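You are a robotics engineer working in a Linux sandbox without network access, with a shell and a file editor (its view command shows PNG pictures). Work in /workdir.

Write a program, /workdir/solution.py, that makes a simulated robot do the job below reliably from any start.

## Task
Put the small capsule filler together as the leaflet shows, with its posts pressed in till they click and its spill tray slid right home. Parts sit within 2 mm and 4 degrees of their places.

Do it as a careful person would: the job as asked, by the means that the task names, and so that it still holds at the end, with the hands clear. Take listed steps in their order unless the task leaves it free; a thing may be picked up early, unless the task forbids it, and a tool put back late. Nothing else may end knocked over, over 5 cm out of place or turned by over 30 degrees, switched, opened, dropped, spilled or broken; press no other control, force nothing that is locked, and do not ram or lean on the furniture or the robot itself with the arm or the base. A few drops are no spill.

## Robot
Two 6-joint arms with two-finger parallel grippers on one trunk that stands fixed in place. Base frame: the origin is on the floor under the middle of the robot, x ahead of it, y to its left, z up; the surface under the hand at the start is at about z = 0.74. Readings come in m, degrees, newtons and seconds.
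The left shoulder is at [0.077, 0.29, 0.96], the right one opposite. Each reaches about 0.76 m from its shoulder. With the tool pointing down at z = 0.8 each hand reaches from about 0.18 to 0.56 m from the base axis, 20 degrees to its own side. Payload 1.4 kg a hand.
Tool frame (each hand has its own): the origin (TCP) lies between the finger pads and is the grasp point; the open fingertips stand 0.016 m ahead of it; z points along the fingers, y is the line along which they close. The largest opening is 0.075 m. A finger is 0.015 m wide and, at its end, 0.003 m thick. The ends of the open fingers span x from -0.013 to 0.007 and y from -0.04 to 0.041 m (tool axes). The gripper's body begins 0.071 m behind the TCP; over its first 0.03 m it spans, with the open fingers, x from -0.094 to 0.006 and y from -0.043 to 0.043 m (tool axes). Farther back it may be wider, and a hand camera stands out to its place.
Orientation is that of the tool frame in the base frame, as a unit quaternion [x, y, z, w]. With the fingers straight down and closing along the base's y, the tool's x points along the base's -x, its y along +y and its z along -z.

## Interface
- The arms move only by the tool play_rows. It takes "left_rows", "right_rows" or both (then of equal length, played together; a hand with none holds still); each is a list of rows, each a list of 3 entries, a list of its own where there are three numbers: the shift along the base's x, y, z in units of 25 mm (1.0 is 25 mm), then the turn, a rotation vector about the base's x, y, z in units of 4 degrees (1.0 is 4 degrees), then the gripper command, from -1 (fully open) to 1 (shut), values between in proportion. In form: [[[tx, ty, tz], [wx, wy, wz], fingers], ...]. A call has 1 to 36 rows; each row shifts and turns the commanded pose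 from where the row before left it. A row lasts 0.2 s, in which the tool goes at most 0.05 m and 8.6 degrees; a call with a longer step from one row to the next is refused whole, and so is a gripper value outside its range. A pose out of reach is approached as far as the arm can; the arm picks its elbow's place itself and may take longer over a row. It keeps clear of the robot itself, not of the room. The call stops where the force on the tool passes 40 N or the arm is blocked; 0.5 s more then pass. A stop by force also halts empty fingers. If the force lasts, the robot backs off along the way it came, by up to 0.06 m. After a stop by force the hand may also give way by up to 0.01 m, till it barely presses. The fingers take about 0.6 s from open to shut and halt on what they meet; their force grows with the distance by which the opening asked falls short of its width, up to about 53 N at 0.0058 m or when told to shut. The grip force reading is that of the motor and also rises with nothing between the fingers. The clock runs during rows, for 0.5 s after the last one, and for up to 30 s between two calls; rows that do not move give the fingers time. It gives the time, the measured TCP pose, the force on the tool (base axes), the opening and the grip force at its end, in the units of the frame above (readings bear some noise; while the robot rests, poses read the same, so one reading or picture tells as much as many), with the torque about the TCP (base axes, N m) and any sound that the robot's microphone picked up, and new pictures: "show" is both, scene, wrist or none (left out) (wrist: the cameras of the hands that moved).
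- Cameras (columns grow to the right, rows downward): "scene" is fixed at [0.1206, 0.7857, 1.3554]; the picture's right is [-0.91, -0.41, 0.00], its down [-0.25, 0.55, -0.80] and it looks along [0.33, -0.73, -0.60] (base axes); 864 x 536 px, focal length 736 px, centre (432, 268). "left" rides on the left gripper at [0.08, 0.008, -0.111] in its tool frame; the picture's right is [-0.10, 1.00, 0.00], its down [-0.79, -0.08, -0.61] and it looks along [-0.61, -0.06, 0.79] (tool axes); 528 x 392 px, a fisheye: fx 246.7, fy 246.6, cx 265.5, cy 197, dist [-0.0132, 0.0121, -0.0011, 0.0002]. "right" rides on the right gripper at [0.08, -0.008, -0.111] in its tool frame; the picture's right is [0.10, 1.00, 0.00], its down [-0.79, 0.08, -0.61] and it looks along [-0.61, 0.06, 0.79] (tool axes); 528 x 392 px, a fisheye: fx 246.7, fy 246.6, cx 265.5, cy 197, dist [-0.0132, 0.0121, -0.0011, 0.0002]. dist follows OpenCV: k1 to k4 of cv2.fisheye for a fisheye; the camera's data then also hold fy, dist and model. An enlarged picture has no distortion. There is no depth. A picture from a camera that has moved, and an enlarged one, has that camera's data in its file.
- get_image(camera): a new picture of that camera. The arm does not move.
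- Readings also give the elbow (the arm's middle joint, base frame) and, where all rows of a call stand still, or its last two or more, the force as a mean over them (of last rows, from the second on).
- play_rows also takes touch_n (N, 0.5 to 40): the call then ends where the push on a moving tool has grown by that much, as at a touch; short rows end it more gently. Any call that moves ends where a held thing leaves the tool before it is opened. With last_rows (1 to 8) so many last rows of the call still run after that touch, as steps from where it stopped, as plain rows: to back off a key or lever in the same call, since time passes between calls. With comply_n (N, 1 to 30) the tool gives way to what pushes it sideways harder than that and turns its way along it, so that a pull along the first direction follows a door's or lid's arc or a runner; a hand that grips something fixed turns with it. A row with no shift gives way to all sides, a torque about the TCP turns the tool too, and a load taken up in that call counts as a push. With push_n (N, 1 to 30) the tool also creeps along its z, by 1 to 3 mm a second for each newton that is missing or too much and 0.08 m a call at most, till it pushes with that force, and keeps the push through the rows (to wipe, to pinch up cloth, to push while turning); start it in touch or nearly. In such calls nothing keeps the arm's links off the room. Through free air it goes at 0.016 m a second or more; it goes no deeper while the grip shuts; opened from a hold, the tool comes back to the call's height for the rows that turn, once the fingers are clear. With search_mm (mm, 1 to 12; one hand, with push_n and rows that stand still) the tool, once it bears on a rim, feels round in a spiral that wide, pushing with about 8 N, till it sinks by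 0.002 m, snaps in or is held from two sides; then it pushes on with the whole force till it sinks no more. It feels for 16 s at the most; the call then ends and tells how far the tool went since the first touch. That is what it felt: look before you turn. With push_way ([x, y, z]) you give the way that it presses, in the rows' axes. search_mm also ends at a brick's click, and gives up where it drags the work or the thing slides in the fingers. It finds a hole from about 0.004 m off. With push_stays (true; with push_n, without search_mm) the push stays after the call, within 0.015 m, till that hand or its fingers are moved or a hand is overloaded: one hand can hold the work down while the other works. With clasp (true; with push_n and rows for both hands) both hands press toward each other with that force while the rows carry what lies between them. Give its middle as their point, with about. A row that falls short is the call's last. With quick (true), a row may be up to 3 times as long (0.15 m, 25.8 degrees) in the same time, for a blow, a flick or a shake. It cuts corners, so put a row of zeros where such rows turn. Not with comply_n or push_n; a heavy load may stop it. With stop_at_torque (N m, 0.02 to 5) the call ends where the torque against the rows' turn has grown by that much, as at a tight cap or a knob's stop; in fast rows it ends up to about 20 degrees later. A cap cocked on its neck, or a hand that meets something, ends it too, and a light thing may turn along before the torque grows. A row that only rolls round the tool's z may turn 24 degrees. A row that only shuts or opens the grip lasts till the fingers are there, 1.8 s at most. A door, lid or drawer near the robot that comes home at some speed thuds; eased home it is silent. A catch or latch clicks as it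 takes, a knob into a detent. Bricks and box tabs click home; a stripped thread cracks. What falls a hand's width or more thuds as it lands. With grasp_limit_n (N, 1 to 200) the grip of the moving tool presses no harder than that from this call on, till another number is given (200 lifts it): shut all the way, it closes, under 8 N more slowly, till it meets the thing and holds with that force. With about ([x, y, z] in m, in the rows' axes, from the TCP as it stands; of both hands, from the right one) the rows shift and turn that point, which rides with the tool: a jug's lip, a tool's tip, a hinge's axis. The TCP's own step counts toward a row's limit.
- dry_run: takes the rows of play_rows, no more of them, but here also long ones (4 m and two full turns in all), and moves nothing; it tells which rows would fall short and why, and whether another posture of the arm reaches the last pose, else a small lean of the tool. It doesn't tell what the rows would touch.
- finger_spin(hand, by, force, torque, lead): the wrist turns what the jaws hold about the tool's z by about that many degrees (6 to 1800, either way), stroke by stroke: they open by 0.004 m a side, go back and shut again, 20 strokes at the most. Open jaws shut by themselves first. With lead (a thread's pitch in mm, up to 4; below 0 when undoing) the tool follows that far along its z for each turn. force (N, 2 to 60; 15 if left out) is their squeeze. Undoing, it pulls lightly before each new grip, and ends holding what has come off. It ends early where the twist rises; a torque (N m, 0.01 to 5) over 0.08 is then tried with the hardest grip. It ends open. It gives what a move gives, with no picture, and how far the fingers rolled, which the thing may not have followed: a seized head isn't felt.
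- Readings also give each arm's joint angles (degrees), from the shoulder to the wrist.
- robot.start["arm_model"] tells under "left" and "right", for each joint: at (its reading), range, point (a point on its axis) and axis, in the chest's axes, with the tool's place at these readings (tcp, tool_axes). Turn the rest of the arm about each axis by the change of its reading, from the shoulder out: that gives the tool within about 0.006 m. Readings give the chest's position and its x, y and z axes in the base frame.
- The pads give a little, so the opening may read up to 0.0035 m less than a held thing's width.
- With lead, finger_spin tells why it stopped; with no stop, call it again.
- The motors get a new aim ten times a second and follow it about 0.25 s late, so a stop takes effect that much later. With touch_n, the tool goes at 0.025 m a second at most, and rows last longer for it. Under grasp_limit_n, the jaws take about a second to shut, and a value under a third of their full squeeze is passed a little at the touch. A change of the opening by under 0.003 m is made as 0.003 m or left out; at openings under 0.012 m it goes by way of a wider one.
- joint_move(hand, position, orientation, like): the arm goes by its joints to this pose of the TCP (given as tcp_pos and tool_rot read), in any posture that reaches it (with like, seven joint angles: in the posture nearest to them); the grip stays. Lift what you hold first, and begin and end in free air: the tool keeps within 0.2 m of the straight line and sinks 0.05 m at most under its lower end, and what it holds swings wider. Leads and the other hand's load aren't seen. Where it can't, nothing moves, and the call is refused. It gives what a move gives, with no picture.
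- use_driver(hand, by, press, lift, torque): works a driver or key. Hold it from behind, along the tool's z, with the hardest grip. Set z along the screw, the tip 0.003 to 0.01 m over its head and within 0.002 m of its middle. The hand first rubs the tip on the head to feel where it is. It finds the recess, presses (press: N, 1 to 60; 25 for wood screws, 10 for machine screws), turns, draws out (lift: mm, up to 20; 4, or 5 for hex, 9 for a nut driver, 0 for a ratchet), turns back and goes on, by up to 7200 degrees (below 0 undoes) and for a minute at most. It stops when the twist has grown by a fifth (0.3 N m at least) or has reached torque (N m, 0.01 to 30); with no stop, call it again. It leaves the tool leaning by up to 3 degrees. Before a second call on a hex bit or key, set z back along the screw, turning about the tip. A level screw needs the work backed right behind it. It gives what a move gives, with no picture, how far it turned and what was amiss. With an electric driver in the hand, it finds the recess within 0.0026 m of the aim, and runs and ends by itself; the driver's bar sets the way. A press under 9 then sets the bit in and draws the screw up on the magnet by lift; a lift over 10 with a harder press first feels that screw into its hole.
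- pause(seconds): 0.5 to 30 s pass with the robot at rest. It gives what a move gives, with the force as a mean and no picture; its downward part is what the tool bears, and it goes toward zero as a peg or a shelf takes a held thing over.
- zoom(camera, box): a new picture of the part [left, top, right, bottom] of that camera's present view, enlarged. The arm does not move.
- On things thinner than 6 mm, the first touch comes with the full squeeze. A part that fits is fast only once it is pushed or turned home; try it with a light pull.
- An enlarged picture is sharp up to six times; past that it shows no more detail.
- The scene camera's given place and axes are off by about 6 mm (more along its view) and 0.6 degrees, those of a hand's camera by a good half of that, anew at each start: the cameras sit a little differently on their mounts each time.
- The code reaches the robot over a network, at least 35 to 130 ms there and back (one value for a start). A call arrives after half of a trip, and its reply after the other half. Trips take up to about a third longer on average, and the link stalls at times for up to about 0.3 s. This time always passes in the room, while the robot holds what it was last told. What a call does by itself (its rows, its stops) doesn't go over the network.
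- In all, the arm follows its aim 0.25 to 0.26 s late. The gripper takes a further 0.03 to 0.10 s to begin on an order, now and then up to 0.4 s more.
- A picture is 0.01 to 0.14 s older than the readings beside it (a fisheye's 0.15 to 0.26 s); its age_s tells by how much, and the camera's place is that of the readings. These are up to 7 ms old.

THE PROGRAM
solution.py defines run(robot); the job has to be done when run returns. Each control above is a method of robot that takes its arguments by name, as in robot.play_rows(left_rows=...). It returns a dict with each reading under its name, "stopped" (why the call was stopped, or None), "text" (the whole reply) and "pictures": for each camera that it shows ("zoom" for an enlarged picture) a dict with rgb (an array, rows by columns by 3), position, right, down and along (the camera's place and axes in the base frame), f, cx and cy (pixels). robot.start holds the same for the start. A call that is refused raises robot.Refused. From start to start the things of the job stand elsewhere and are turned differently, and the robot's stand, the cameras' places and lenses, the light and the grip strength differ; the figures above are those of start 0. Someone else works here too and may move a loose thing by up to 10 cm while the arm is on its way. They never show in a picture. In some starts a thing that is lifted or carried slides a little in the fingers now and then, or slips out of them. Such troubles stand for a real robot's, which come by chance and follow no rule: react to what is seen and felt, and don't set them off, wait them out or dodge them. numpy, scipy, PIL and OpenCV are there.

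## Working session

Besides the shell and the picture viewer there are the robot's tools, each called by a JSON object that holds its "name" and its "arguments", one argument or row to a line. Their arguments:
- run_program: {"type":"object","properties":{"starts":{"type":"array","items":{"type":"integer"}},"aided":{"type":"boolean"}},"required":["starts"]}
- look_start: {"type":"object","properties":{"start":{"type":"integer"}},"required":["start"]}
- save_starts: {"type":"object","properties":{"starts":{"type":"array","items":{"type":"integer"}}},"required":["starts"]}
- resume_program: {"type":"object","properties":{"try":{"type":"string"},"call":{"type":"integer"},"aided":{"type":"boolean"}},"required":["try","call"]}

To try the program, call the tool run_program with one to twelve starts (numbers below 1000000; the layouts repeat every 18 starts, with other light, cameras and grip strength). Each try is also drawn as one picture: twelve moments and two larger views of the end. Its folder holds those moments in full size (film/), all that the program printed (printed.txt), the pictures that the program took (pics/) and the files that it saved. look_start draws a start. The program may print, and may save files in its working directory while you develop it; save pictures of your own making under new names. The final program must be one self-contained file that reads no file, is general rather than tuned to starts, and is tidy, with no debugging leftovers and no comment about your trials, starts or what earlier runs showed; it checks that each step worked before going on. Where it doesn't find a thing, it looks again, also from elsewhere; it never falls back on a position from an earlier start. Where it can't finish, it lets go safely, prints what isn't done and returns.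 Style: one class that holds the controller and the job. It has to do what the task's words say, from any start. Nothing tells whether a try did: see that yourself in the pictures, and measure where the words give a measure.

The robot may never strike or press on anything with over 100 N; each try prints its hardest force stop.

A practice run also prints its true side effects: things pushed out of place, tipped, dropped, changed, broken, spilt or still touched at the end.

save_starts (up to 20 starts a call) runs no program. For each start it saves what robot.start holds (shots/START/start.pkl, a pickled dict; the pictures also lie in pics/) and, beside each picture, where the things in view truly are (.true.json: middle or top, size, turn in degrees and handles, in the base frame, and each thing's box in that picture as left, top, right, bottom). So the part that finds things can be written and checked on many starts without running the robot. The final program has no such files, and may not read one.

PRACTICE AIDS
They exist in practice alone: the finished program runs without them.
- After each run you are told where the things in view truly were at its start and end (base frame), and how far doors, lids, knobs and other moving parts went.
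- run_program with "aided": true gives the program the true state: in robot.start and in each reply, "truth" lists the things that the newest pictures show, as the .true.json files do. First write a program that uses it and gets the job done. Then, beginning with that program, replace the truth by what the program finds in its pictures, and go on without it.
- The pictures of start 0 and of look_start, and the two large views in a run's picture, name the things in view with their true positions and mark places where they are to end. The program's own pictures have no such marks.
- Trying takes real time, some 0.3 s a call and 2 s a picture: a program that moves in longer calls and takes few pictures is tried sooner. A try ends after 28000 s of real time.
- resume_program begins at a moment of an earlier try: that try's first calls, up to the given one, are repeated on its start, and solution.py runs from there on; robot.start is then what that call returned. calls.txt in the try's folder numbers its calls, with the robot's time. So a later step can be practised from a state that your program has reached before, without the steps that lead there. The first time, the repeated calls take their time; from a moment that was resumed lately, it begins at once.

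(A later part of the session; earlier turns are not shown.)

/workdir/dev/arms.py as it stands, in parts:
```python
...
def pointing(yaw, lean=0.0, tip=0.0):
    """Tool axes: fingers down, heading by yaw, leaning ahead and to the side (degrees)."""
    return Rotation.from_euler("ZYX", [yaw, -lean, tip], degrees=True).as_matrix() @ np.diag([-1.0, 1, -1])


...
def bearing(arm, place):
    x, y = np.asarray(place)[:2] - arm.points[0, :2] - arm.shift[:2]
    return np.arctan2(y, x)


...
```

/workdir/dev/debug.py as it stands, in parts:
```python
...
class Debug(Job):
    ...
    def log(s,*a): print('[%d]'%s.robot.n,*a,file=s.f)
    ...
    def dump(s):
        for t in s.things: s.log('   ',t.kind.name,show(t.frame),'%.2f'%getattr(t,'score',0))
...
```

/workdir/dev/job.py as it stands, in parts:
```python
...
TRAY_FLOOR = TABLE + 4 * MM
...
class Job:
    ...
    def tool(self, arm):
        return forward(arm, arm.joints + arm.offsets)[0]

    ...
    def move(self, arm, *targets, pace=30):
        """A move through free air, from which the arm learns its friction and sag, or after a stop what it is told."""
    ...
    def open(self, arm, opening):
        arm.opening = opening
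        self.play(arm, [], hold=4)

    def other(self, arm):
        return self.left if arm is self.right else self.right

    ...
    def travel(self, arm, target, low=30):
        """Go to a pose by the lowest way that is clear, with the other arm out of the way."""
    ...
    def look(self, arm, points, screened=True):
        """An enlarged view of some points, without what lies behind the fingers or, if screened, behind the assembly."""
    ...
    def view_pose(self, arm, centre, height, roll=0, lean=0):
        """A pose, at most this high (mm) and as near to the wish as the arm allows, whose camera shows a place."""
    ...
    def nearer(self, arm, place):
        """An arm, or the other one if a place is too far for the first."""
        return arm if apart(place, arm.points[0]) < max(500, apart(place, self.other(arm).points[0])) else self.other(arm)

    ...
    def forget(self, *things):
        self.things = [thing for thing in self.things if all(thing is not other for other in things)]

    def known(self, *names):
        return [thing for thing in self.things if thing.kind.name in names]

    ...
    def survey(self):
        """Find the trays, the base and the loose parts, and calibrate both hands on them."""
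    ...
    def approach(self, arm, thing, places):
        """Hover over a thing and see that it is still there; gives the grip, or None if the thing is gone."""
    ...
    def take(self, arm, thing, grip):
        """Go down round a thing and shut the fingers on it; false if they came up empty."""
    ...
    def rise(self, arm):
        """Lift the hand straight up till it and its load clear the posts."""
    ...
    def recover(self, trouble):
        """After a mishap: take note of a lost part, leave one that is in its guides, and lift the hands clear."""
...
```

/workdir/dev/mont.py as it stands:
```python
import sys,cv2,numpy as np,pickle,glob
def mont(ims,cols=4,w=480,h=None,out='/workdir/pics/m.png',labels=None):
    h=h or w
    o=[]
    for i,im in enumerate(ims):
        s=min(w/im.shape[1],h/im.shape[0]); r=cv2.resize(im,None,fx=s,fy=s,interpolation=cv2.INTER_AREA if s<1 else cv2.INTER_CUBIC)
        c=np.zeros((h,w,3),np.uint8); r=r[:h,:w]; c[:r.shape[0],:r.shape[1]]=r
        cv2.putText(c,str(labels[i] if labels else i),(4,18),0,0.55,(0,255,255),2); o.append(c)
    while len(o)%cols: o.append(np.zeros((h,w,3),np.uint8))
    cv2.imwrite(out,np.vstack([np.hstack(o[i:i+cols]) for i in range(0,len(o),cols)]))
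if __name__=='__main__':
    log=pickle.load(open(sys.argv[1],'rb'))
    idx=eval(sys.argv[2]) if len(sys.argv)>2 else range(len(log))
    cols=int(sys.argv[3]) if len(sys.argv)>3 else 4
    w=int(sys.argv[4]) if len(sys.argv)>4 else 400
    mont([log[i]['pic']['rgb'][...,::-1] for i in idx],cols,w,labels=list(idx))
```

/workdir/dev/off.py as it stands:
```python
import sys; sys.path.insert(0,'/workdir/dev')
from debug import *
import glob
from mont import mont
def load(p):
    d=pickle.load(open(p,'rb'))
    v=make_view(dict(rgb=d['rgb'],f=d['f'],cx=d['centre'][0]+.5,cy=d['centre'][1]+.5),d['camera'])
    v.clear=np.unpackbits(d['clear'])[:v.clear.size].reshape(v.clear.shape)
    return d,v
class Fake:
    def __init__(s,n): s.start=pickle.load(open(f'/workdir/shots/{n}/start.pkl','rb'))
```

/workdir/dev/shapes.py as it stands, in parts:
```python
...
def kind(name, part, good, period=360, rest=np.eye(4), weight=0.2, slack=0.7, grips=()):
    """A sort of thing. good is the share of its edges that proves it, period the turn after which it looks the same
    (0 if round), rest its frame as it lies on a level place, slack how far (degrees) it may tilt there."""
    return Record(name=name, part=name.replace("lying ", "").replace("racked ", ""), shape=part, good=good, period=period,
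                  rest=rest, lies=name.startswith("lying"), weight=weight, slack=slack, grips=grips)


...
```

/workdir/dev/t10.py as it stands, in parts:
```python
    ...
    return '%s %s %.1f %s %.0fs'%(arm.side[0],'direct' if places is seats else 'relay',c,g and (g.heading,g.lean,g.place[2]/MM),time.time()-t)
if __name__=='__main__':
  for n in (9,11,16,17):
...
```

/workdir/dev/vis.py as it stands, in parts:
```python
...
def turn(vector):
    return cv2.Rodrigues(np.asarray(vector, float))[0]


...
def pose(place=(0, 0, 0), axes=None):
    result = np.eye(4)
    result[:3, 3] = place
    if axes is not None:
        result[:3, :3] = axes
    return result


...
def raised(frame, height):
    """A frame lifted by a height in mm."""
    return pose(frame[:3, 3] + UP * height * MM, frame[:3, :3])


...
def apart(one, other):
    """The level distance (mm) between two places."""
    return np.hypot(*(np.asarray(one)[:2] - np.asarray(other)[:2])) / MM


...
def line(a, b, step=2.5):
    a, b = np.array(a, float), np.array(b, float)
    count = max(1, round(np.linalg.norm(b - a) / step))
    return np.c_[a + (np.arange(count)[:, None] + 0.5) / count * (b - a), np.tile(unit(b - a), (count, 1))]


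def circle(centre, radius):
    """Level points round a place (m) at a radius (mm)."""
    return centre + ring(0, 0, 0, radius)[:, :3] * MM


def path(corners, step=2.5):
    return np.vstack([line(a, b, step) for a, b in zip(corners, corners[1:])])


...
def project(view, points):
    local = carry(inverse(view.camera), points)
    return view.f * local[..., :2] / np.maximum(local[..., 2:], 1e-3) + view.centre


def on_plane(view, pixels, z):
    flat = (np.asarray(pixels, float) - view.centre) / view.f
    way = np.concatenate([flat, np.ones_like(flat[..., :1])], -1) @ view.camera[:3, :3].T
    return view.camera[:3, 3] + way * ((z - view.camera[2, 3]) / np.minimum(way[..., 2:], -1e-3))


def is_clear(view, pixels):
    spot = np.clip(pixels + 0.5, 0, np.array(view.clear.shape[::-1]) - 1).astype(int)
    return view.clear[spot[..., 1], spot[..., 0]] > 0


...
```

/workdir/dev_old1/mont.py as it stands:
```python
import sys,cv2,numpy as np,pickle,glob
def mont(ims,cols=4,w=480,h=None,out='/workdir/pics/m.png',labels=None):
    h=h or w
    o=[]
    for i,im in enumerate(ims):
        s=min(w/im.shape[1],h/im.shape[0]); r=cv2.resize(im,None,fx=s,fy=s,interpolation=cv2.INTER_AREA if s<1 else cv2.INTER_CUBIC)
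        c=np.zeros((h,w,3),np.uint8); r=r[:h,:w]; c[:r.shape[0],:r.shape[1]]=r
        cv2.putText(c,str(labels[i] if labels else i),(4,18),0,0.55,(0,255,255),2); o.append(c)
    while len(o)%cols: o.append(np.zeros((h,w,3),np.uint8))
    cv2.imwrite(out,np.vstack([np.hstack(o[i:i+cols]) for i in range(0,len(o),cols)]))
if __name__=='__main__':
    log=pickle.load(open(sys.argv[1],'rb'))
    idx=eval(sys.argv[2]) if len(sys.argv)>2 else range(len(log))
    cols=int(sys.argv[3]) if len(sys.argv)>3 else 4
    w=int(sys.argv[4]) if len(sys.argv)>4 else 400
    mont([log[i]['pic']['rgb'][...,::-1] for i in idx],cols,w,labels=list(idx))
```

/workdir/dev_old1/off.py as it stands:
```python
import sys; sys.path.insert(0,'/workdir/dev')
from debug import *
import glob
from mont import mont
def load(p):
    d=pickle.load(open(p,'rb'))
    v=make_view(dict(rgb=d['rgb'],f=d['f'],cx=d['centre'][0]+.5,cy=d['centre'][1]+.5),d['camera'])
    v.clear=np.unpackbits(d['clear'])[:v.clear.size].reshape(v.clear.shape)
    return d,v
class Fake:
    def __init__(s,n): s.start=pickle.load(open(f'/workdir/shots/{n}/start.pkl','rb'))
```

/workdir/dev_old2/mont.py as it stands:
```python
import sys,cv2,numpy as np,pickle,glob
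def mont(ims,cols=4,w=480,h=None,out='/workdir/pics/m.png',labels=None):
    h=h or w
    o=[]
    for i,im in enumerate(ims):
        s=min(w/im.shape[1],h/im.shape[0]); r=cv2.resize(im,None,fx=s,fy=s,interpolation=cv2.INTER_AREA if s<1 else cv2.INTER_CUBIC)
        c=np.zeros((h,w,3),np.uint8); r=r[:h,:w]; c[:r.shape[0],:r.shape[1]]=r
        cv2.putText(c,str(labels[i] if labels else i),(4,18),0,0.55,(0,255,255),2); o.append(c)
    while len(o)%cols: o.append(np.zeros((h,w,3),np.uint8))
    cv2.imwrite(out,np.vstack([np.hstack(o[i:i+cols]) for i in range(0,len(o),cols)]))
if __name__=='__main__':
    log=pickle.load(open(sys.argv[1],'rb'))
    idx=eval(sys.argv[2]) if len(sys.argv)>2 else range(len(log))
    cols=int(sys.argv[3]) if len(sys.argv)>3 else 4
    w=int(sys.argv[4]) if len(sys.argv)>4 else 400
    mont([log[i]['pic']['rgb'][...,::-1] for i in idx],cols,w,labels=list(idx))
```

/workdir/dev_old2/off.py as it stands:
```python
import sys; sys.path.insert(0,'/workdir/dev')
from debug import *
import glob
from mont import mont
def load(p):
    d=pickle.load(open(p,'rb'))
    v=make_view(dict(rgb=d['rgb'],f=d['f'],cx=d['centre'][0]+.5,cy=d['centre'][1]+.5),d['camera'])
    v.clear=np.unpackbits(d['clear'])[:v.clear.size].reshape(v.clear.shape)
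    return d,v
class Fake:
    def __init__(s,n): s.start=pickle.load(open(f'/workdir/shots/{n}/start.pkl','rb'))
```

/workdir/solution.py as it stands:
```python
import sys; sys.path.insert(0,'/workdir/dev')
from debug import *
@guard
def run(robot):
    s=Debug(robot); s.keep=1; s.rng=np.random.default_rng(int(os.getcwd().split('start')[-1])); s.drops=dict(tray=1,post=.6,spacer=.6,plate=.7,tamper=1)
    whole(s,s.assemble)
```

```bash
cd /workdir; cat > dev/collect.py <<'EOF'
import sys; sys.path.insert(0,'/workdir/dev')
from debug import *
def keepview(s,arm,view,tag,centre):
    s.k+=1; b=view.bare
    T={}
    for c in('scene',arm.side):
        for t in s.robot.get_image(camera=c).get('truth') or []: T[(t['name'],tuple(t['centre']))]=t
    pickle.dump(dict(name=tag,rgb=view.rgb,f=view.f,centre=view.centre,camera=view.camera,clear=np.packbits(view.clear),frame=None,at=centre,truth=list(T.values()),
        things=[(t.kind.name,t.frame) for t in s.things]),open('dbg/c%03d.pkl'%s.k,'wb'))
    return list(T.values())
@guard
def run(robot):
    s=Debug(robot); rng=np.random.default_rng(int(os.getcwd().split('start')[-1]))
    s.survey(); arm=s.left; tray=s.known('post tray')[0].frame[:3,3]; base=s.base.frame[:3,3]
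    goals=[tray+(-.03,.02,0),tray+(.04,-.05,0),base+(-.08,.06,0),base+(0.0,.0,.02)]
    for g in goals:
        try:
            thing=s.known('racked post')[0]
            grip=s.approach(arm,thing,[(0,thing.frame)])
            if not(grip and s.take(arm,thing,grip)): s.forget(thing); continue
            s.move(arm,raised(s.tool(arm),24),pace=6)
            g=g+np.r_[rng.normal(0,.015,2),0.075]
            s.travel(arm,pose(g,pointing(bearing(arm,g)/DEG+rng.uniform(-60,60),25)))
            arm.held=None; s.open(arm,30); s.open(arm,30); s.rise(arm)
        except Trouble as e: s.recover(e)
    arm.opening=WIDEST
    for x in(.33,.47):
        for y in(-.05,.1,.25,.4):
            try:
                c=np.array([x,y,TRAY_FLOOR]); s.travel(arm,s.view_pose(arm,c,170)); T=keepview(s,arm,s.look(arm,circle(c,155),False),'far',c)
            except Trouble as e: s.recover(e)
    for t in T:
        if t['name']=='guide post':
            s.log(t)
            for roll in(0,60):
              try:
                c=np.r_[np.array(t['centre'][:2])+rng.normal(0,.006,2),TRAY_FLOOR]; a=s.nearer(arm,c); s.travel(a,s.view_pose(a,c,70,roll)); keepview(s,a,s.look(a,circle(c,65),False),'close',c)
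              except Trouble as e: s.recover(e)
EOF
cp dev/collect.py solution.py
```

```text
(no output)
```

{"name": "run_program", "arguments": {
  "starts": [0,5,6,7,8,12],
  "aided": true
}}

```text
start 0: the program ran to its end; ended at 325 s after 191 calls; force stops 0; side effects: none; picture: runs/031_start0/film.png
truly, at the start (base frame, m): filler base middle [0.363, 0.0, 0.751], turned 171.0 degrees; spill tray middle [0.31, 0.252, 0.753], turned -77.0 degrees; spacer middle [0.505, 0.239, 0.753], turned -165.0 degrees; spacer middle [0.457, 0.407, 0.753], turned -67.0 degrees; spacer middle [0.362, 0.369, 0.753], turned 67.0 degrees; spacer middle [0.352, 0.151, 0.753], turned -156.0 degrees; narrow body plate middle [0.366, -0.209, 0.748], turned -93.0 degrees; narrow middle plate middle [0.448, -0.214, 0.748], turned -93.0 degrees; narrow capping plate middle [0.285, -0.205, 0.75], turned -93.0 degrees; narrow tamper middle [0.359, -0.333, 0.761], turned -3.0 degrees; guide post middle [0.436, 0.367, 0.777], turned -77.0 degrees; guide post middle [0.448, 0.313, 0.777], turned -77.0 degrees; guide post middle [0.461, 0.258, 0.777], turned -77.0 degrees; guide post middle [0.473, 0.203, 0.777], turned -77.0 degrees; post tray middle [0.372, 0.266, 0.747], turned -77.0 degrees; plate tray middle [0.364, -0.245, 0.744], turned -93.0 degrees
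truly, at the end (base frame, m): filler base middle [0.363, 0.0, 0.751], turned 171.0 degrees; spill tray middle [0.31, 0.252, 0.753], turned -77.0 degrees; spacer middle [0.505, 0.239, 0.753], turned -165.0 degrees; spacer middle [0.457, 0.407, 0.753], turned -67.0 degrees; spacer middle [0.361, 0.369, 0.753], turned 67.0 degrees; spacer middle [0.308, 0.179, 0.753], turned -161.0 degrees; narrow body plate middle [0.366, -0.209, 0.748], turned -93.0 degrees; narrow middle plate middle [0.448, -0.214, 0.748], turned -93.0 degrees; narrow capping plate middle [0.285, -0.205, 0.75], turned -93.0 degrees; narrow tamper middle [0.359, -0.333, 0.761], turned -3.0 degrees; guide post middle [0.356, 0.037, 0.76], turned 163.0 degrees; guide post middle [0.27, 0.07, 0.745], turned 55.0 degrees; guide post middle [0.391, 0.194, 0.749], turned -71.0 degrees; guide post middle [0.352, 0.314, 0.749], turned 67.0 degrees; post tray middle [0.371, 0.266, 0.747], turned -77.0 degrees; plate tray middle [0.364, -0.245, 0.744], turned -93.0 degrees

start 5: the program ran to its end; ended at 315 s after 195 calls; force stops 0; side effects: none; picture: runs/031_start5/film.png
truly, at the start (base frame, m): filler base middle [0.443, 0.042, 0.751], turned 63.0 degrees; spill tray middle [0.357, 0.346, 0.753], turned -68.0 degrees; spacer middle [0.46, 0.447, 0.753], turned 84.0 degrees; spacer middle [0.475, 0.402, 0.753], turned 42.0 degrees; spacer middle [0.423, 0.208, 0.753], turned 115.0 degrees; spacer middle [0.39, 0.225, 0.753], turned -74.0 degrees; narrow body plate middle [0.476, -0.217, 0.748], turned -95.0 degrees; narrow middle plate middle [0.558, -0.224, 0.748], turned -95.0 degrees; narrow capping plate middle [0.394, -0.21, 0.75], turned -95.0 degrees;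 narrow tamper middle [0.465, -0.341, 0.761], turned -5.0 degrees; guide post middle [0.532, 0.419, 0.777], turned -88.0 degrees; guide post middle [0.534, 0.363, 0.777], turned -88.0 degrees; guide post middle [0.536, 0.307, 0.777], turned -88.0 degrees; guide post middle [0.538, 0.251, 0.777], turned -88.0 degrees; post tray middle [0.45, 0.332, 0.747], turned -88.0 degrees; plate tray middle [0.473, -0.253, 0.744], turned -95.0 degrees
truly, at the end (base frame, m): filler base middle [0.443, 0.042, 0.751], turned 63.0 degrees; spill tray middle [0.357, 0.346, 0.753], turned -68.0 degrees; spacer middle [0.46, 0.447, 0.753], turned 84.0 degrees; spacer middle [0.475, 0.402, 0.753], turned 42.0 degrees; spacer middle [0.423, 0.208, 0.753], turned 115.0 degrees; spacer middle [0.39, 0.225, 0.753], turned -74.0 degrees; narrow body plate middle [0.476, -0.217, 0.748], turned -95.0 degrees; narrow middle plate middle [0.558, -0.224, 0.748], turned -95.0 degrees; narrow capping plate middle [0.394, -0.21, 0.75], turned -95.0 degrees; narrow tamper middle [0.465, -0.341, 0.761], turned -5.0 degrees; guide post middle [0.455, 0.069, 0.764], turned -157.0 degrees; guide post middle [0.352, 0.117, 0.745], turned -179.0 degrees; guide post middle [0.473, 0.312, 0.749], turned -117.0 degrees; guide post middle [0.403, 0.342, 0.756], turned 110.0 degrees; post tray middle [0.45, 0.332, 0.747], turned -88.0 degrees; plate tray middle [0.473, -0.253, 0.744], turned -95.0 degrees

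start 6: the program ran to its end; ended at 333 s after 188 calls; force stops 0; side effects: none; picture: runs/031_start6/film.png
truly, at the start (base frame, m): filler base middle [0.439, -0.152, 0.751], turned -65.0 degrees; spill tray middle [0.275, 0.143, 0.753], turned -128.0 degrees; spacer middle [0.479, 0.27, 0.753], turned 177.0 degrees; spacer middle [0.36, 0.187, 0.753], turned 163.0 degrees; spacer middle [0.446, 0.03, 0.749], turned 179.0 degrees; spacer middle [0.51, 0.27, 0.749], turned 144.0 degrees; narrow body plate middle [0.375, -0.378, 0.748], turned -94.0 degrees; narrow middle plate middle [0.457, -0.384, 0.748], turned -94.0 degrees; narrow capping plate middle [0.293, -0.373, 0.75], turned -94.0 degrees; narrow tamper middle [0.33, -0.503, 0.761], turned -27.0 degrees; guide post middle [0.445, 0.259, 0.777], turned -90.0 degrees; guide post middle [0.445, 0.203, 0.777], turned -90.0 degrees; guide post middle [0.445, 0.147, 0.777], turned -90.0 degrees; guide post middle [0.445, 0.091, 0.777], turned -90.0 degrees; plate tray middle [0.373, -0.414, 0.744], turned -94.0 degrees; post tray middle [0.36, 0.175, 0.747], turned -90.0 degrees
truly, at the end (base frame, m): filler base middle [0.439, -0.152, 0.751], turned -65.0 degrees; spill tray middle [0.275, 0.143, 0.753], turned -128.0 degrees; spacer middle [0.482, 0.272, 0.753], turned 171.0 degrees; spacer middle [0.36, 0.187, 0.753], turned 163.0 degrees; spacer middle [0.446, 0.03, 0.749], turned 179.0 degrees; spacer middle [0.51, 0.27, 0.749], turned 144.0 degrees; narrow body plate middle [0.375, -0.378, 0.748], turned -94.0 degrees; narrow middle plate middle [0.457, -0.384, 0.748], turned -94.0 degrees; narrow capping plate middle [0.293, -0.373, 0.75], turned -94.0 degrees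; narrow tamper middle [0.33, -0.503, 0.761], turned -27.0 degrees; guide post middle [0.44, 0.255, 0.758], turned -70.0 degrees; guide post middle [0.376, -0.042, 0.745], turned -5.0 degrees; guide post middle [0.359, 0.15, 0.749], turned -128.0 degrees; guide post middle [0.32, 0.242, 0.749], turned 115.0 degrees; post tray middle [0.36, 0.175, 0.747], turned -90.0 degrees; plate tray middle [0.373, -0.414, 0.744], turned -94.0 degrees

start 7: the program ran to its end; ended at 323 s after 194 calls; force stops 0; side effects: none; picture: runs/031_start7/film.png
truly, at the start (base frame, m): filler base middle [0.42, -0.105, 0.751], turned -111.0 degrees; spill tray middle [0.355, 0.148, 0.753], turned -83.0 degrees; spacer middle [0.371, 0.237, 0.753], turned 96.0 degrees; spacer middle [0.309, 0.068, 0.753], turned 104.0 degrees; spacer middle [0.298, 0.106, 0.753], turned -81.0 degrees; spacer middle [0.521, 0.317, 0.749], turned -18.0 degrees; narrow body plate middle [0.393, -0.316, 0.748], turned -94.0 degrees; narrow middle plate middle [0.475, -0.321, 0.748], turned -94.0 degrees; narrow capping plate middle [0.311, -0.311, 0.75], turned -94.0 degrees; narrow tamper middle [0.439, -0.443, 0.761], turned 18.0 degrees; guide post middle [0.491, 0.25, 0.777], turned -83.0 degrees; guide post middle [0.498, 0.194, 0.777], turned -83.0 degrees; guide post middle [0.505, 0.139, 0.777], turned -83.0 degrees; guide post middle [0.512, 0.083, 0.777], turned -83.0 degrees; plate tray middle [0.391, -0.352, 0.744], turned -94.0 degrees; post tray middle [0.417, 0.156, 0.747], turned -83.0 degrees
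truly, at the end (base frame, m): filler base middle [0.42, -0.105, 0.751], turned -111.0 degrees; spill tray middle [0.355, 0.148, 0.753], turned -83.0 degrees; spacer middle [0.371, 0.237, 0.753], turned 96.0 degrees; spacer middle [0.309, 0.068, 0.753], turned 104.0 degrees; spacer middle [0.298, 0.106, 0.753], turned -81.0 degrees; spacer middle [0.521, 0.317, 0.749], turned -18.0 degrees; narrow body plate middle [0.393, -0.316, 0.748], turned -94.0 degrees; narrow middle plate middle [0.475, -0.321, 0.748], turned -94.0 degrees; narrow capping plate middle [0.311, -0.311, 0.75], turned -94.0 degrees; narrow tamper middle [0.439, -0.443, 0.761], turned 18.0 degrees; guide post middle [0.338, -0.058, 0.745], turned 158.0 degrees; guide post middle [0.311, -0.019, 0.745], turned -113.0 degrees; guide post middle [0.414, 0.096, 0.749], turned -82.0 degrees; guide post middle [0.367, 0.174, 0.756], turned -82.0 degrees; post tray middle [0.417, 0.156, 0.747], turned -83.0 degrees; plate tray middle [0.391, -0.352, 0.744], turned -94.0 degrees

start 8: the program ran to its end; ended at 321 s after 189 calls; force stops 0; side effects: none; picture: runs/031_start8/film.png
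truly, at the start (base frame, m): filler base middle [0.439, 0.015, 0.751], turned -121.0 degrees; spill tray middle [0.346, 0.325, 0.753], turned -89.0 degrees; spacer middle [0.458, 0.438, 0.753], turned -98.0 degrees; spacer middle [0.438, 0.242, 0.753], turned 14.0 degrees; spacer middle [0.338, 0.446, 0.753], turned 119.0 degrees; spacer middle [0.522, 0.338, 0.753], turned -90.0 degrees; narrow body plate middle [0.402, -0.238, 0.748], turned -80.0 degrees; narrow middle plate middle [0.483, -0.224, 0.748], turned -80.0 degrees; narrow capping plate middle [0.321, -0.252, 0.75], turned -80.0 degrees; narrow tamper middle [0.423, -0.36, 0.761], turned 10.0 degrees; guide post middle [0.493, 0.411, 0.777], turned -89.0 degrees; guide post middle [0.494, 0.355, 0.777], turned -89.0 degrees; guide post middle [0.495, 0.299, 0.777], turned -89.0 degrees; guide post middle [0.496, 0.243, 0.777], turned -89.0 degrees; post tray middle [0.409, 0.326, 0.747], turned -89.0 degrees; plate tray middle [0.408, -0.273, 0.744], turned -80.0 degrees
truly, at the end (base frame, m): filler base middle [0.439, 0.015, 0.751], turned -121.0 degrees; spill tray middle [0.346, 0.325, 0.753], turned -89.0 degrees; spacer middle [0.457, 0.438, 0.753], turned -98.0 degrees; spacer middle [0.441, 0.237, 0.753], turned 13.0 degrees; spacer middle [0.338, 0.446, 0.753], turned 120.0 degrees; spacer middle [0.522, 0.338, 0.753], turned -90.0 degrees; narrow body plate middle [0.402, -0.238, 0.748], turned -80.0 degrees; narrow middle plate middle [0.483, -0.224, 0.748], turned -80.0 degrees; narrow capping plate middle [0.321, -0.252, 0.75], turned -80.0 degrees; narrow tamper middle [0.423, -0.36, 0.761], turned 10.0 degrees; guide post middle [0.408, 0.067, 0.754], turned -24.0 degrees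; guide post middle [0.338, 0.117, 0.745], turned -179.0 degrees; guide post middle [0.449, 0.25, 0.749], turned -92.0 degrees; guide post middle [0.338, 0.345, 0.755], turned -129.0 degrees; post tray middle [0.409, 0.326, 0.747], turned -89.0 degrees; plate tray middle [0.408, -0.273, 0.744], turned -80.0 degrees

start 12: the program ran to its end; ended at 128 s after 66 calls; force stops 0; side effects: none; picture: runs/031_start12/film.png
truly, at the start (base frame, m): filler base middle [0.337, 0.049, 0.751], turned 56.0 degrees; spill tray middle [0.308, 0.359, 0.753], turned 155.0 degrees; spacer middle [0.46, 0.351, 0.753], turned 3.0 degrees; spacer middle [0.492, 0.249, 0.753], turned -111.0 degrees; spacer middle [0.417, 0.259, 0.753], turned -146.0 degrees; spacer middle [0.236, 0.252, 0.753], turned 169.0 degrees; narrow body plate middle [0.342, -0.177, 0.748], turned -81.0 degrees; narrow middle plate middle [0.423, -0.165, 0.748], turned -81.0 degrees; narrow capping plate middle [0.261, -0.19, 0.75], turned -81.0 degrees; narrow tamper middle [0.331, -0.3, 0.761], turned -3.0 degrees; guide post middle [0.424, 0.403, 0.777], turned -81.0 degrees; guide post middle [0.433, 0.348, 0.777], turned -81.0 degrees; guide post middle [0.441, 0.293, 0.777], turned -81.0 degrees; guide post middle [0.45, 0.237, 0.777], turned -81.0 degrees; plate tray middle [0.348, -0.213, 0.744], turned -81.0 degrees; post tray middle [0.353, 0.307, 0.747], turned -81.0 degrees
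truly, at the end (base frame, m): filler base middle [0.248, 0.045, 0.751], turned 54.0 degrees; spill tray middle [0.308, 0.359, 0.753], turned 155.0 degrees; spacer middle [0.46, 0.351, 0.753], turned 3.0 degrees; spacer middle [0.492, 0.249, 0.753], turned -111.0 degrees; spacer middle [0.417, 0.259, 0.753], turned -146.0 degrees; spacer middle [0.236, 0.252, 0.753], turned 169.0 degrees; narrow body plate middle [0.342, -0.177, 0.748], turned -81.0 degrees; narrow middle plate middle [0.423, -0.165, 0.748], turned -81.0 degrees; narrow capping plate middle [0.261, -0.19, 0.75], turned -81.0 degrees; narrow tamper middle [0.331, -0.3, 0.761], turned -3.0 degrees; guide post middle [0.424, 0.403, 0.777], turned -81.0 degrees; guide post middle [0.433, 0.348, 0.777], turned -81.0 degrees; guide post middle [0.441, 0.293, 0.777], turned -81.0 degrees; guide post middle [0.45, 0.237, 0.777], turned -81.0 degrees; plate tray middle [0.348, -0.213, 0.744], turned -81.0 degrees; post tray middle [0.353, 0.307, 0.747], turned -81.0 degrees
EXC RuntimeError("the left arm stopped: row 24 (row 24: the arm would meet the robot's body; short by 0.002 m and 4.0 degrees)")
```

```bash
cd /workdir; tail -32 runs/031_start12/log.txt | cut -c1-260; cat > dev/t13.py <<'EOF'
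from off import *
ims=[];lab=[]
for st in (0,5,6,7,8):
    for p in sorted(glob.glob(f'/workdir/runs/031_start{st}/dbg/c*.pkl')):
        d,v=load(p)
        if d['name']=='close': ims.append(v.rgb[...,::-1].copy()); lab.append(f'{st}:{p[-7:-4]}')
print(len(ims)); mont(ims[::2],5,390,labels=lab[::2])
EOF
cd dev; python3 t13.py
```

```text
[57] #32 lying spacer 0.52 0.51 0.51 0.47 0.45 (362.4 117.4 750.0 yaw 52.8 tilt 89.8) 109 f460 x-24..555 y-131..528
[57] #33 racked post 0.09 0.09 0.08 0.08 0.06 (295.9 302.9 744.5 yaw -0.0 tilt 0.4) 81 f460 x-24..555 y-131..528
[59] #34 base 0.56 0.56 0.56 0.56 0.56 (336.3 41.6 739.1 yaw 56.2 tilt 0.9) 533 f400 x-74..609 y-276..505
[61] #35 base 0.22 0.22 0.19 0.15 0.15 (287.7 55.1 742.5 yaw -124.4 tilt 0.8) 439 f364 x-11..538 y13..473
[63] #36 base 0.56 0.56 0.56 0.47 0.40 (248.6 38.5 740.9 yaw 54.6 tilt 0.7) 582 f401 x-78..608 y-284..502
[65] #37 base 0.61 0.61 0.58 0.58 0.50 (244.8 37.4 740.5 yaw 54.3 tilt 0.2) 472 f428 x-25..554 y-103..515
[65] adjusted [1. 1. 2. 2. 1. 2. 1. 1. 1. 2. 1. 2. 0.] [ 0.    0.07  0.86  0.22  1.51 -3.04] [ 4.65 -8.35  1.12]
[66] reply {'left hand out of reach, approached as far as the arm can': "row 24 (row 24: the arm would meet the robot's body; short by 0.002 m and 4.0 degrees)"}
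Traceback (most recent call last):
  File "/workdir/dev/debug.py", line 103, in run
    try: f(robot)
         ~^^^^^^^
  File "solution.py", line 14, in run
    s.survey(); arm=s.left; tray=s.known('post tray')[0].frame[:3,3]; base=s.base.frame[:3,3]
    ~~~~~~~~^^
  File "/workdir/dev/job.py", line 384, in survey
    self.base = self.calibrate(arm, "base", np.r_[(plates + posts)[:2] / 2, TABLE], [(75, 0, 0), (80, 60, 0), (80, -60, 0), (70, 0, 20)])
                ~~~~~~~~~~~~~~^^^^^^^^^^^^^^^^^^^^^^^^^^^^^^^^^^^^^^^^^^^^^^^^^^^^^^^^^^^^^^^^^^^^^^^^^^^^^^^^^^^^^^^^^^^^^^^^^^^^^^^^^^^
  File "/workdir/dev/job.py", line 334, in calibrate
    self.travel(arm, self.view_pose(arm, self.middle(thing), view_height, roll, lean))
    ~~~~~~~~~~~^^^^^^^^^^^^^^^^^^^^^^^^^^^^^^^^^^^^^^^^^^^^^^^^^^^^^^^^^^^^^^^^^^^^^^^
  File "/workdir/dev/job.py", line 171, in travel
    self.move(arm, *max(ways, key=lambda way: way[0])[1], target, pace=20 if arm.held else 30)
    ~~~~~~~~~^^^^^^^^^^^^^^^^^^^^^^^^^^^^^^^^^^^^^^^^^^^^^^^^^^^^^^^^^^^^^^^^^^^^^^^^^^^^^^^^^
  File "/workdir/dev/job.py", line 87, in move
    sense = self.follow(arm, route, hold=2)
  File "/workdir/dev/job.py", line 80, in follow
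    self.play(arm, aims, hold)
    ~~~~~~~~~^^^^^^^^^^^^^^^^^
  File "/workdir/dev/job.py", line 47, in play
    raise Trouble(f"the {arm.side} arm stopped: {next(filter(None, reasons))}")
RuntimeError: the left arm stopped: row 24 (row 24: the arm would meet the robot's body; short by 0.002 m and 4.0 degrees)
40
```

View /workdir/pics/m.png

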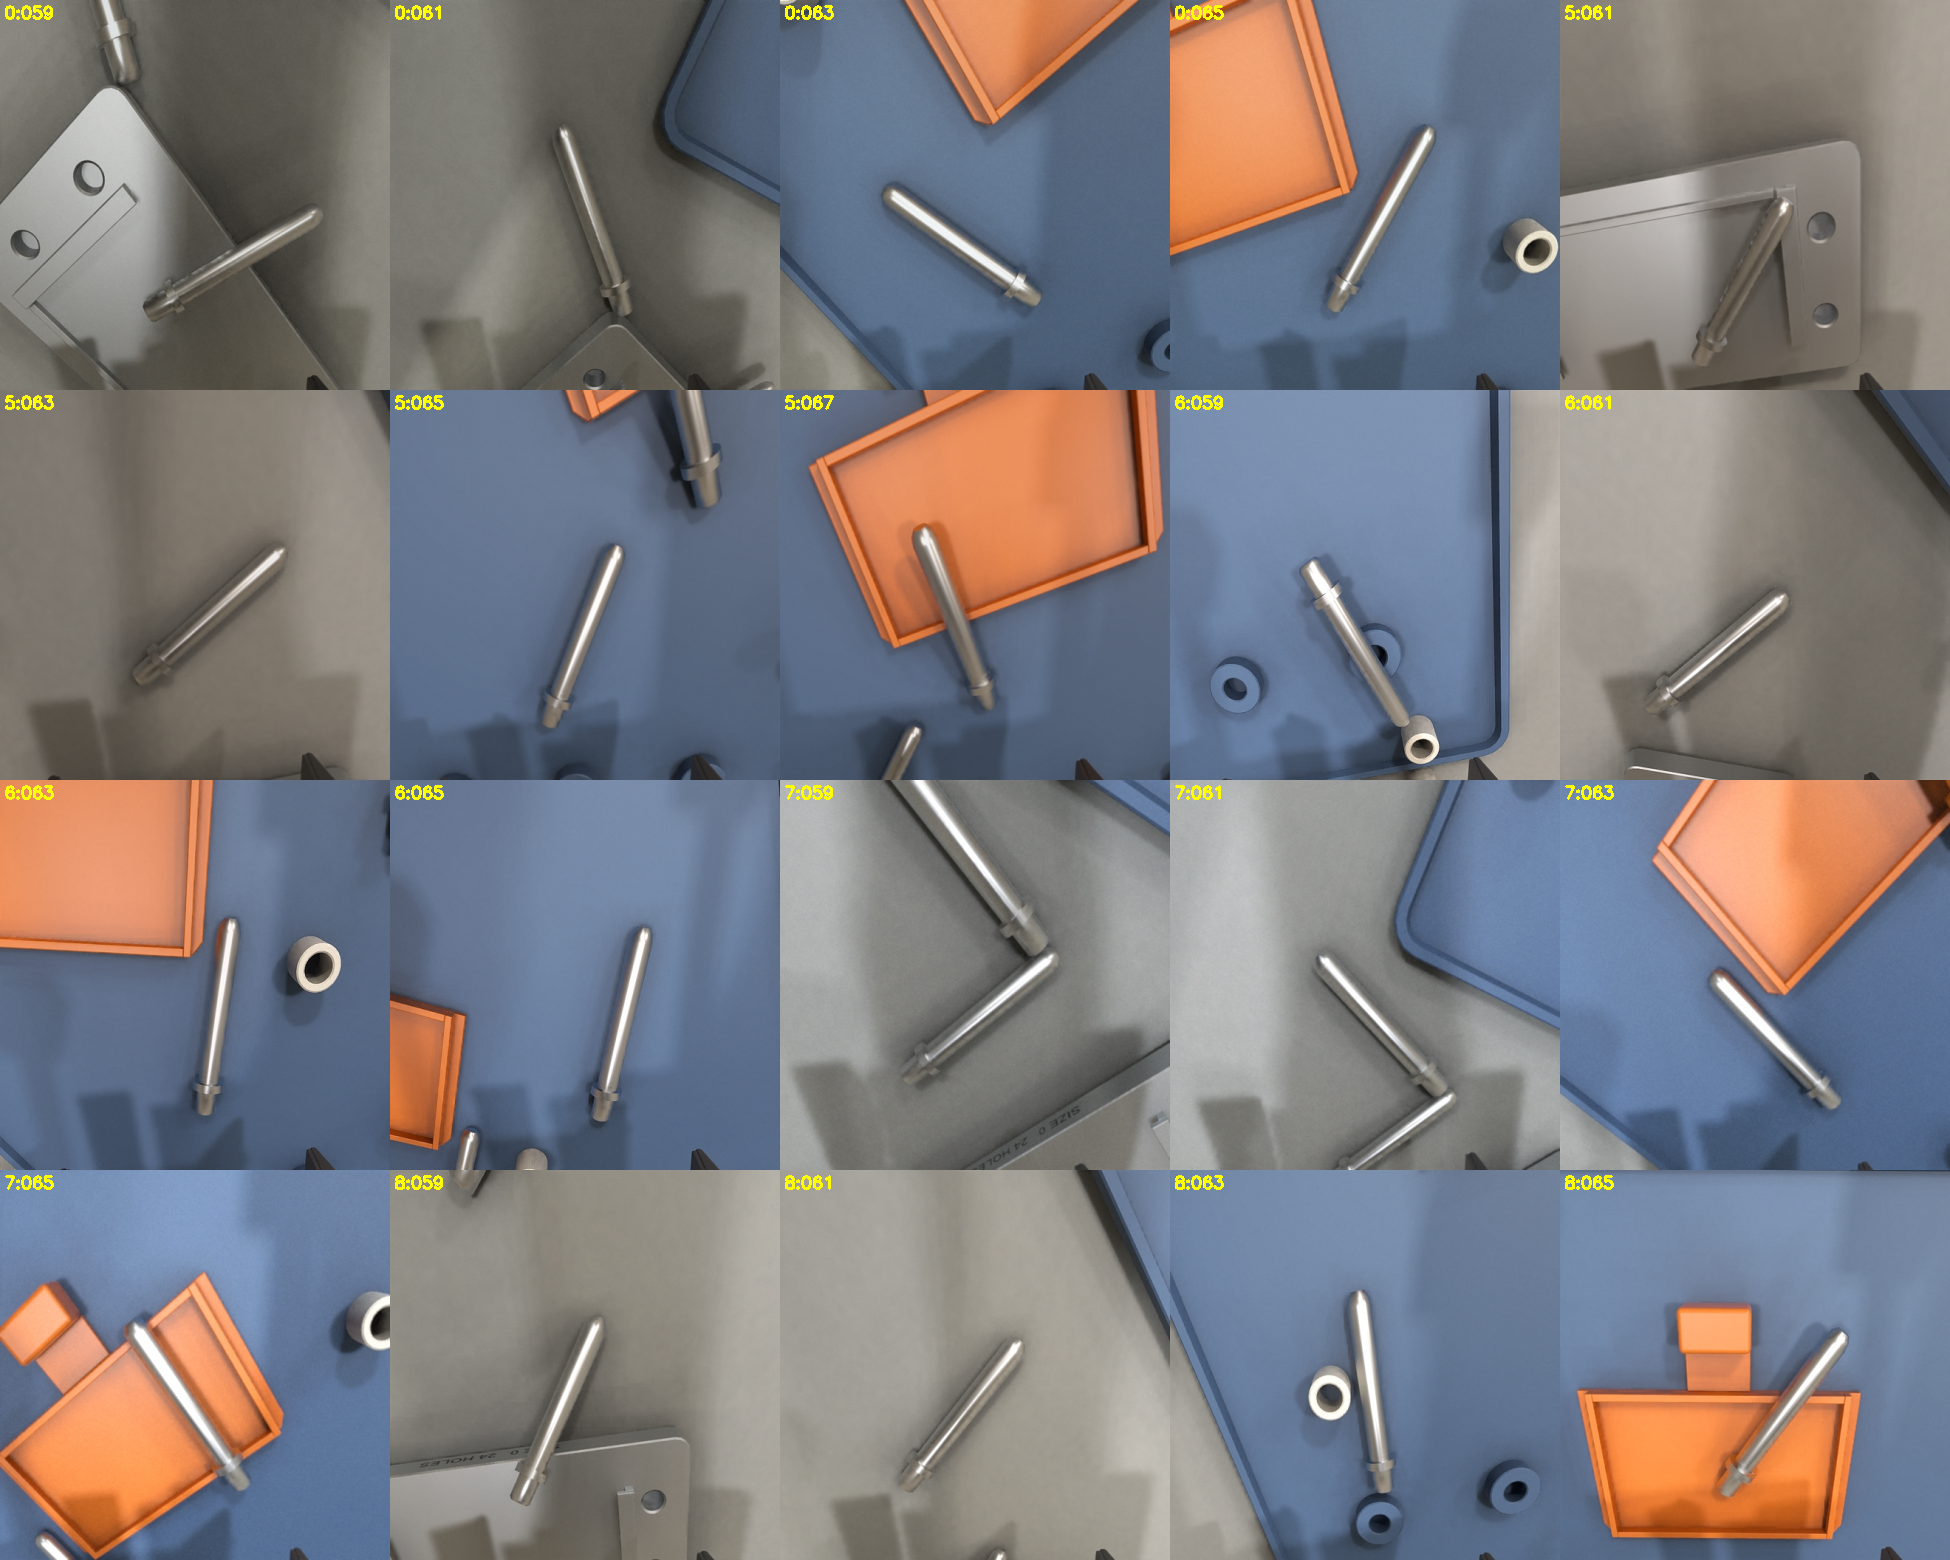

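```bash
cd /workdir/dev; cat > t14.py <<'EOF'
from off import *
def gleams(view, middle, reach, count=5, W=4, SAT=0.2):
    steps = int(reach) + 56
    grid = np.moveaxis(np.mgrid[-steps:steps + 1, -steps:steps + 1, :1][..., 0], 0, -1) * MM
    pale, found = cv2.GaussianBlur(view.tone.min(2), (0, 0), max(0.3,0.6 * MM * view.f / np.linalg.norm(middle - view.camera[:3, 3]))), []
    for yaw in np.arange(0, 180, 3) * DEG:
        places = middle + grid @ turn(UP * yaw).T
        pixels = project(view, places).astype(np.float32)
        tone = cv2.blur(cv2.remap(pale, pixels[..., 0], pixels[..., 1], cv2.INTER_LINEAR, borderMode=cv2.BORDER_REPLICATE), (1, 3))
        sides = cv2.erode(tone, np.ones((1, 3)))
        crest = cv2.dilate(np.clip((tone - np.maximum(np.roll(sides, 3, 1), np.roll(sides, -3, 1))) / SAT -0.15, 0, 1), np.ones((1, 2)))
        clear = is_clear(view, pixels)
        beyond = cv2.blur(np.where(clear, crest, 0.5).astype(np.float32), (1, 15))
        score = cv2.blur(crest * clear, (1, 63)) - np.maximum(np.roll(beyond, 46, 0), np.roll(beyond, -46, 0))
        score *= np.linalg.norm(grid, axis=2) < reach * MM
        for _ in range(count):
            i, j = np.unravel_index(score.argmax(), score.shape)
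            found.append((float(score[i, j]), places[i, j], yaw))
            score[max(0, i - 30):i + 30, max(0, j - 6):j + 7] = 0
    kept = []
    for each in sorted(found, key=lambda each: -each[0]):
        if len(kept) < count and all(apart(each[1], other[1]) > 20 for other in kept):
            kept.append(each)
    return kept
if __name__=='__main__':
  R={'far':([],[]),'close':([],[])}; ims=[];lab=[]
  for st in (0,5,6,7,8):
    for p in sorted(glob.glob(f'/workdir/runs/031_start{st}/dbg/c*.pkl')):
        d,v=load(p); c=d['at']+UP*.008; reach=120 if d['name']=='far' else 30
        t=time.time(); G=gleams(v,c,reach); t=time.time()-t
        T=[on_plane(v,project(v,np.array(x['centre'])),c[2]) for x in d['truth'] if x['name']=='guide post']
        im=v.rgb[...,::-1].copy(); bad=False
        for x in T:
            if apart(x,c)<reach-8 and is_clear(v,project(v,circle(x,38))).all():
                sc=max([g[0] for g in G if apart(g[1],x)<12]+[0]); R[d['name']][0].append(round(sc,2)); bad|=sc<.45
        for g in G:
            ok=any(apart(g[1],x)<30 for x in T)
            if not ok: R[d['name']][1].append(round(g[0],2)); bad|=g[0]>.42
            a,b=(project(v,g[1]+s*.033*np.array([np.cos(g[2]),np.sin(g[2]),0])).astype(int).tolist() for s in(1,-1))
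            if g[0]>.25: cv2.line(im,a,b,(0,255,0) if ok else(0,0,255),1); cv2.putText(im,'%.2f'%g[0],a,0,.6,(0,255,255),2)
        if bad: ims.append(im); lab.append(f'{st}:{p[-7:-4]}')
  for k,(a,b) in R.items(): print(k,sorted(a),'\n false',sorted(b)[::-1][:20])
  print(t,len(ims)); mont(ims[:15],5,390,labels=lab)
EOF
python3 t14.py
```

```text
far [0.53, 0.9, 0.92, 0.94, 0.97, 0.97, 0.98, 0.98, 0.99, 0.99, 1.0, 1.0, 1.0, 1.0, 1.0, 1.0, 1.0, 1.0, 1.0, 1.0, 1.0, 1.0, 1.0, 1.0, 1.0, 1.0, 1.0, 1.0, 1.0] 
 false [0.9, 0.89, 0.88, 0.83, 0.81, 0.8, 0.79, 0.77, 0.74, 0.71, 0.71, 0.71, 0.7, 0.69, 0.68, 0.67, 0.66, 0.65, 0.63, 0.62]
close [0.47, 0.66, 0.87, 0.91, 0.92, 0.92, 0.93, 0.93, 0.96, 0.97, 0.97, 0.98, 0.98, 0.98, 0.99, 0.99, 0.99, 0.99, 1.0, 1.0, 1.0, 1.0, 1.0, 1.0, 1.0, 1.0, 1.0, 1.0, 1.0, 1.0, 1.0, 1.0, 1.0, 1.0, 1.0, 1.0, 1.0, 1.0, 1.0, 1.0] 
 false [0.63, 0.57, 0.43, 0.42, 0.41, 0.36, 0.31, 0.31, 0.26, 0.23, 0.22, 0.22, 0.22, 0.19, 0.19, 0.17, 0.14, 0.12, 0.11, 0.1]
0.2024238109588623 32
```

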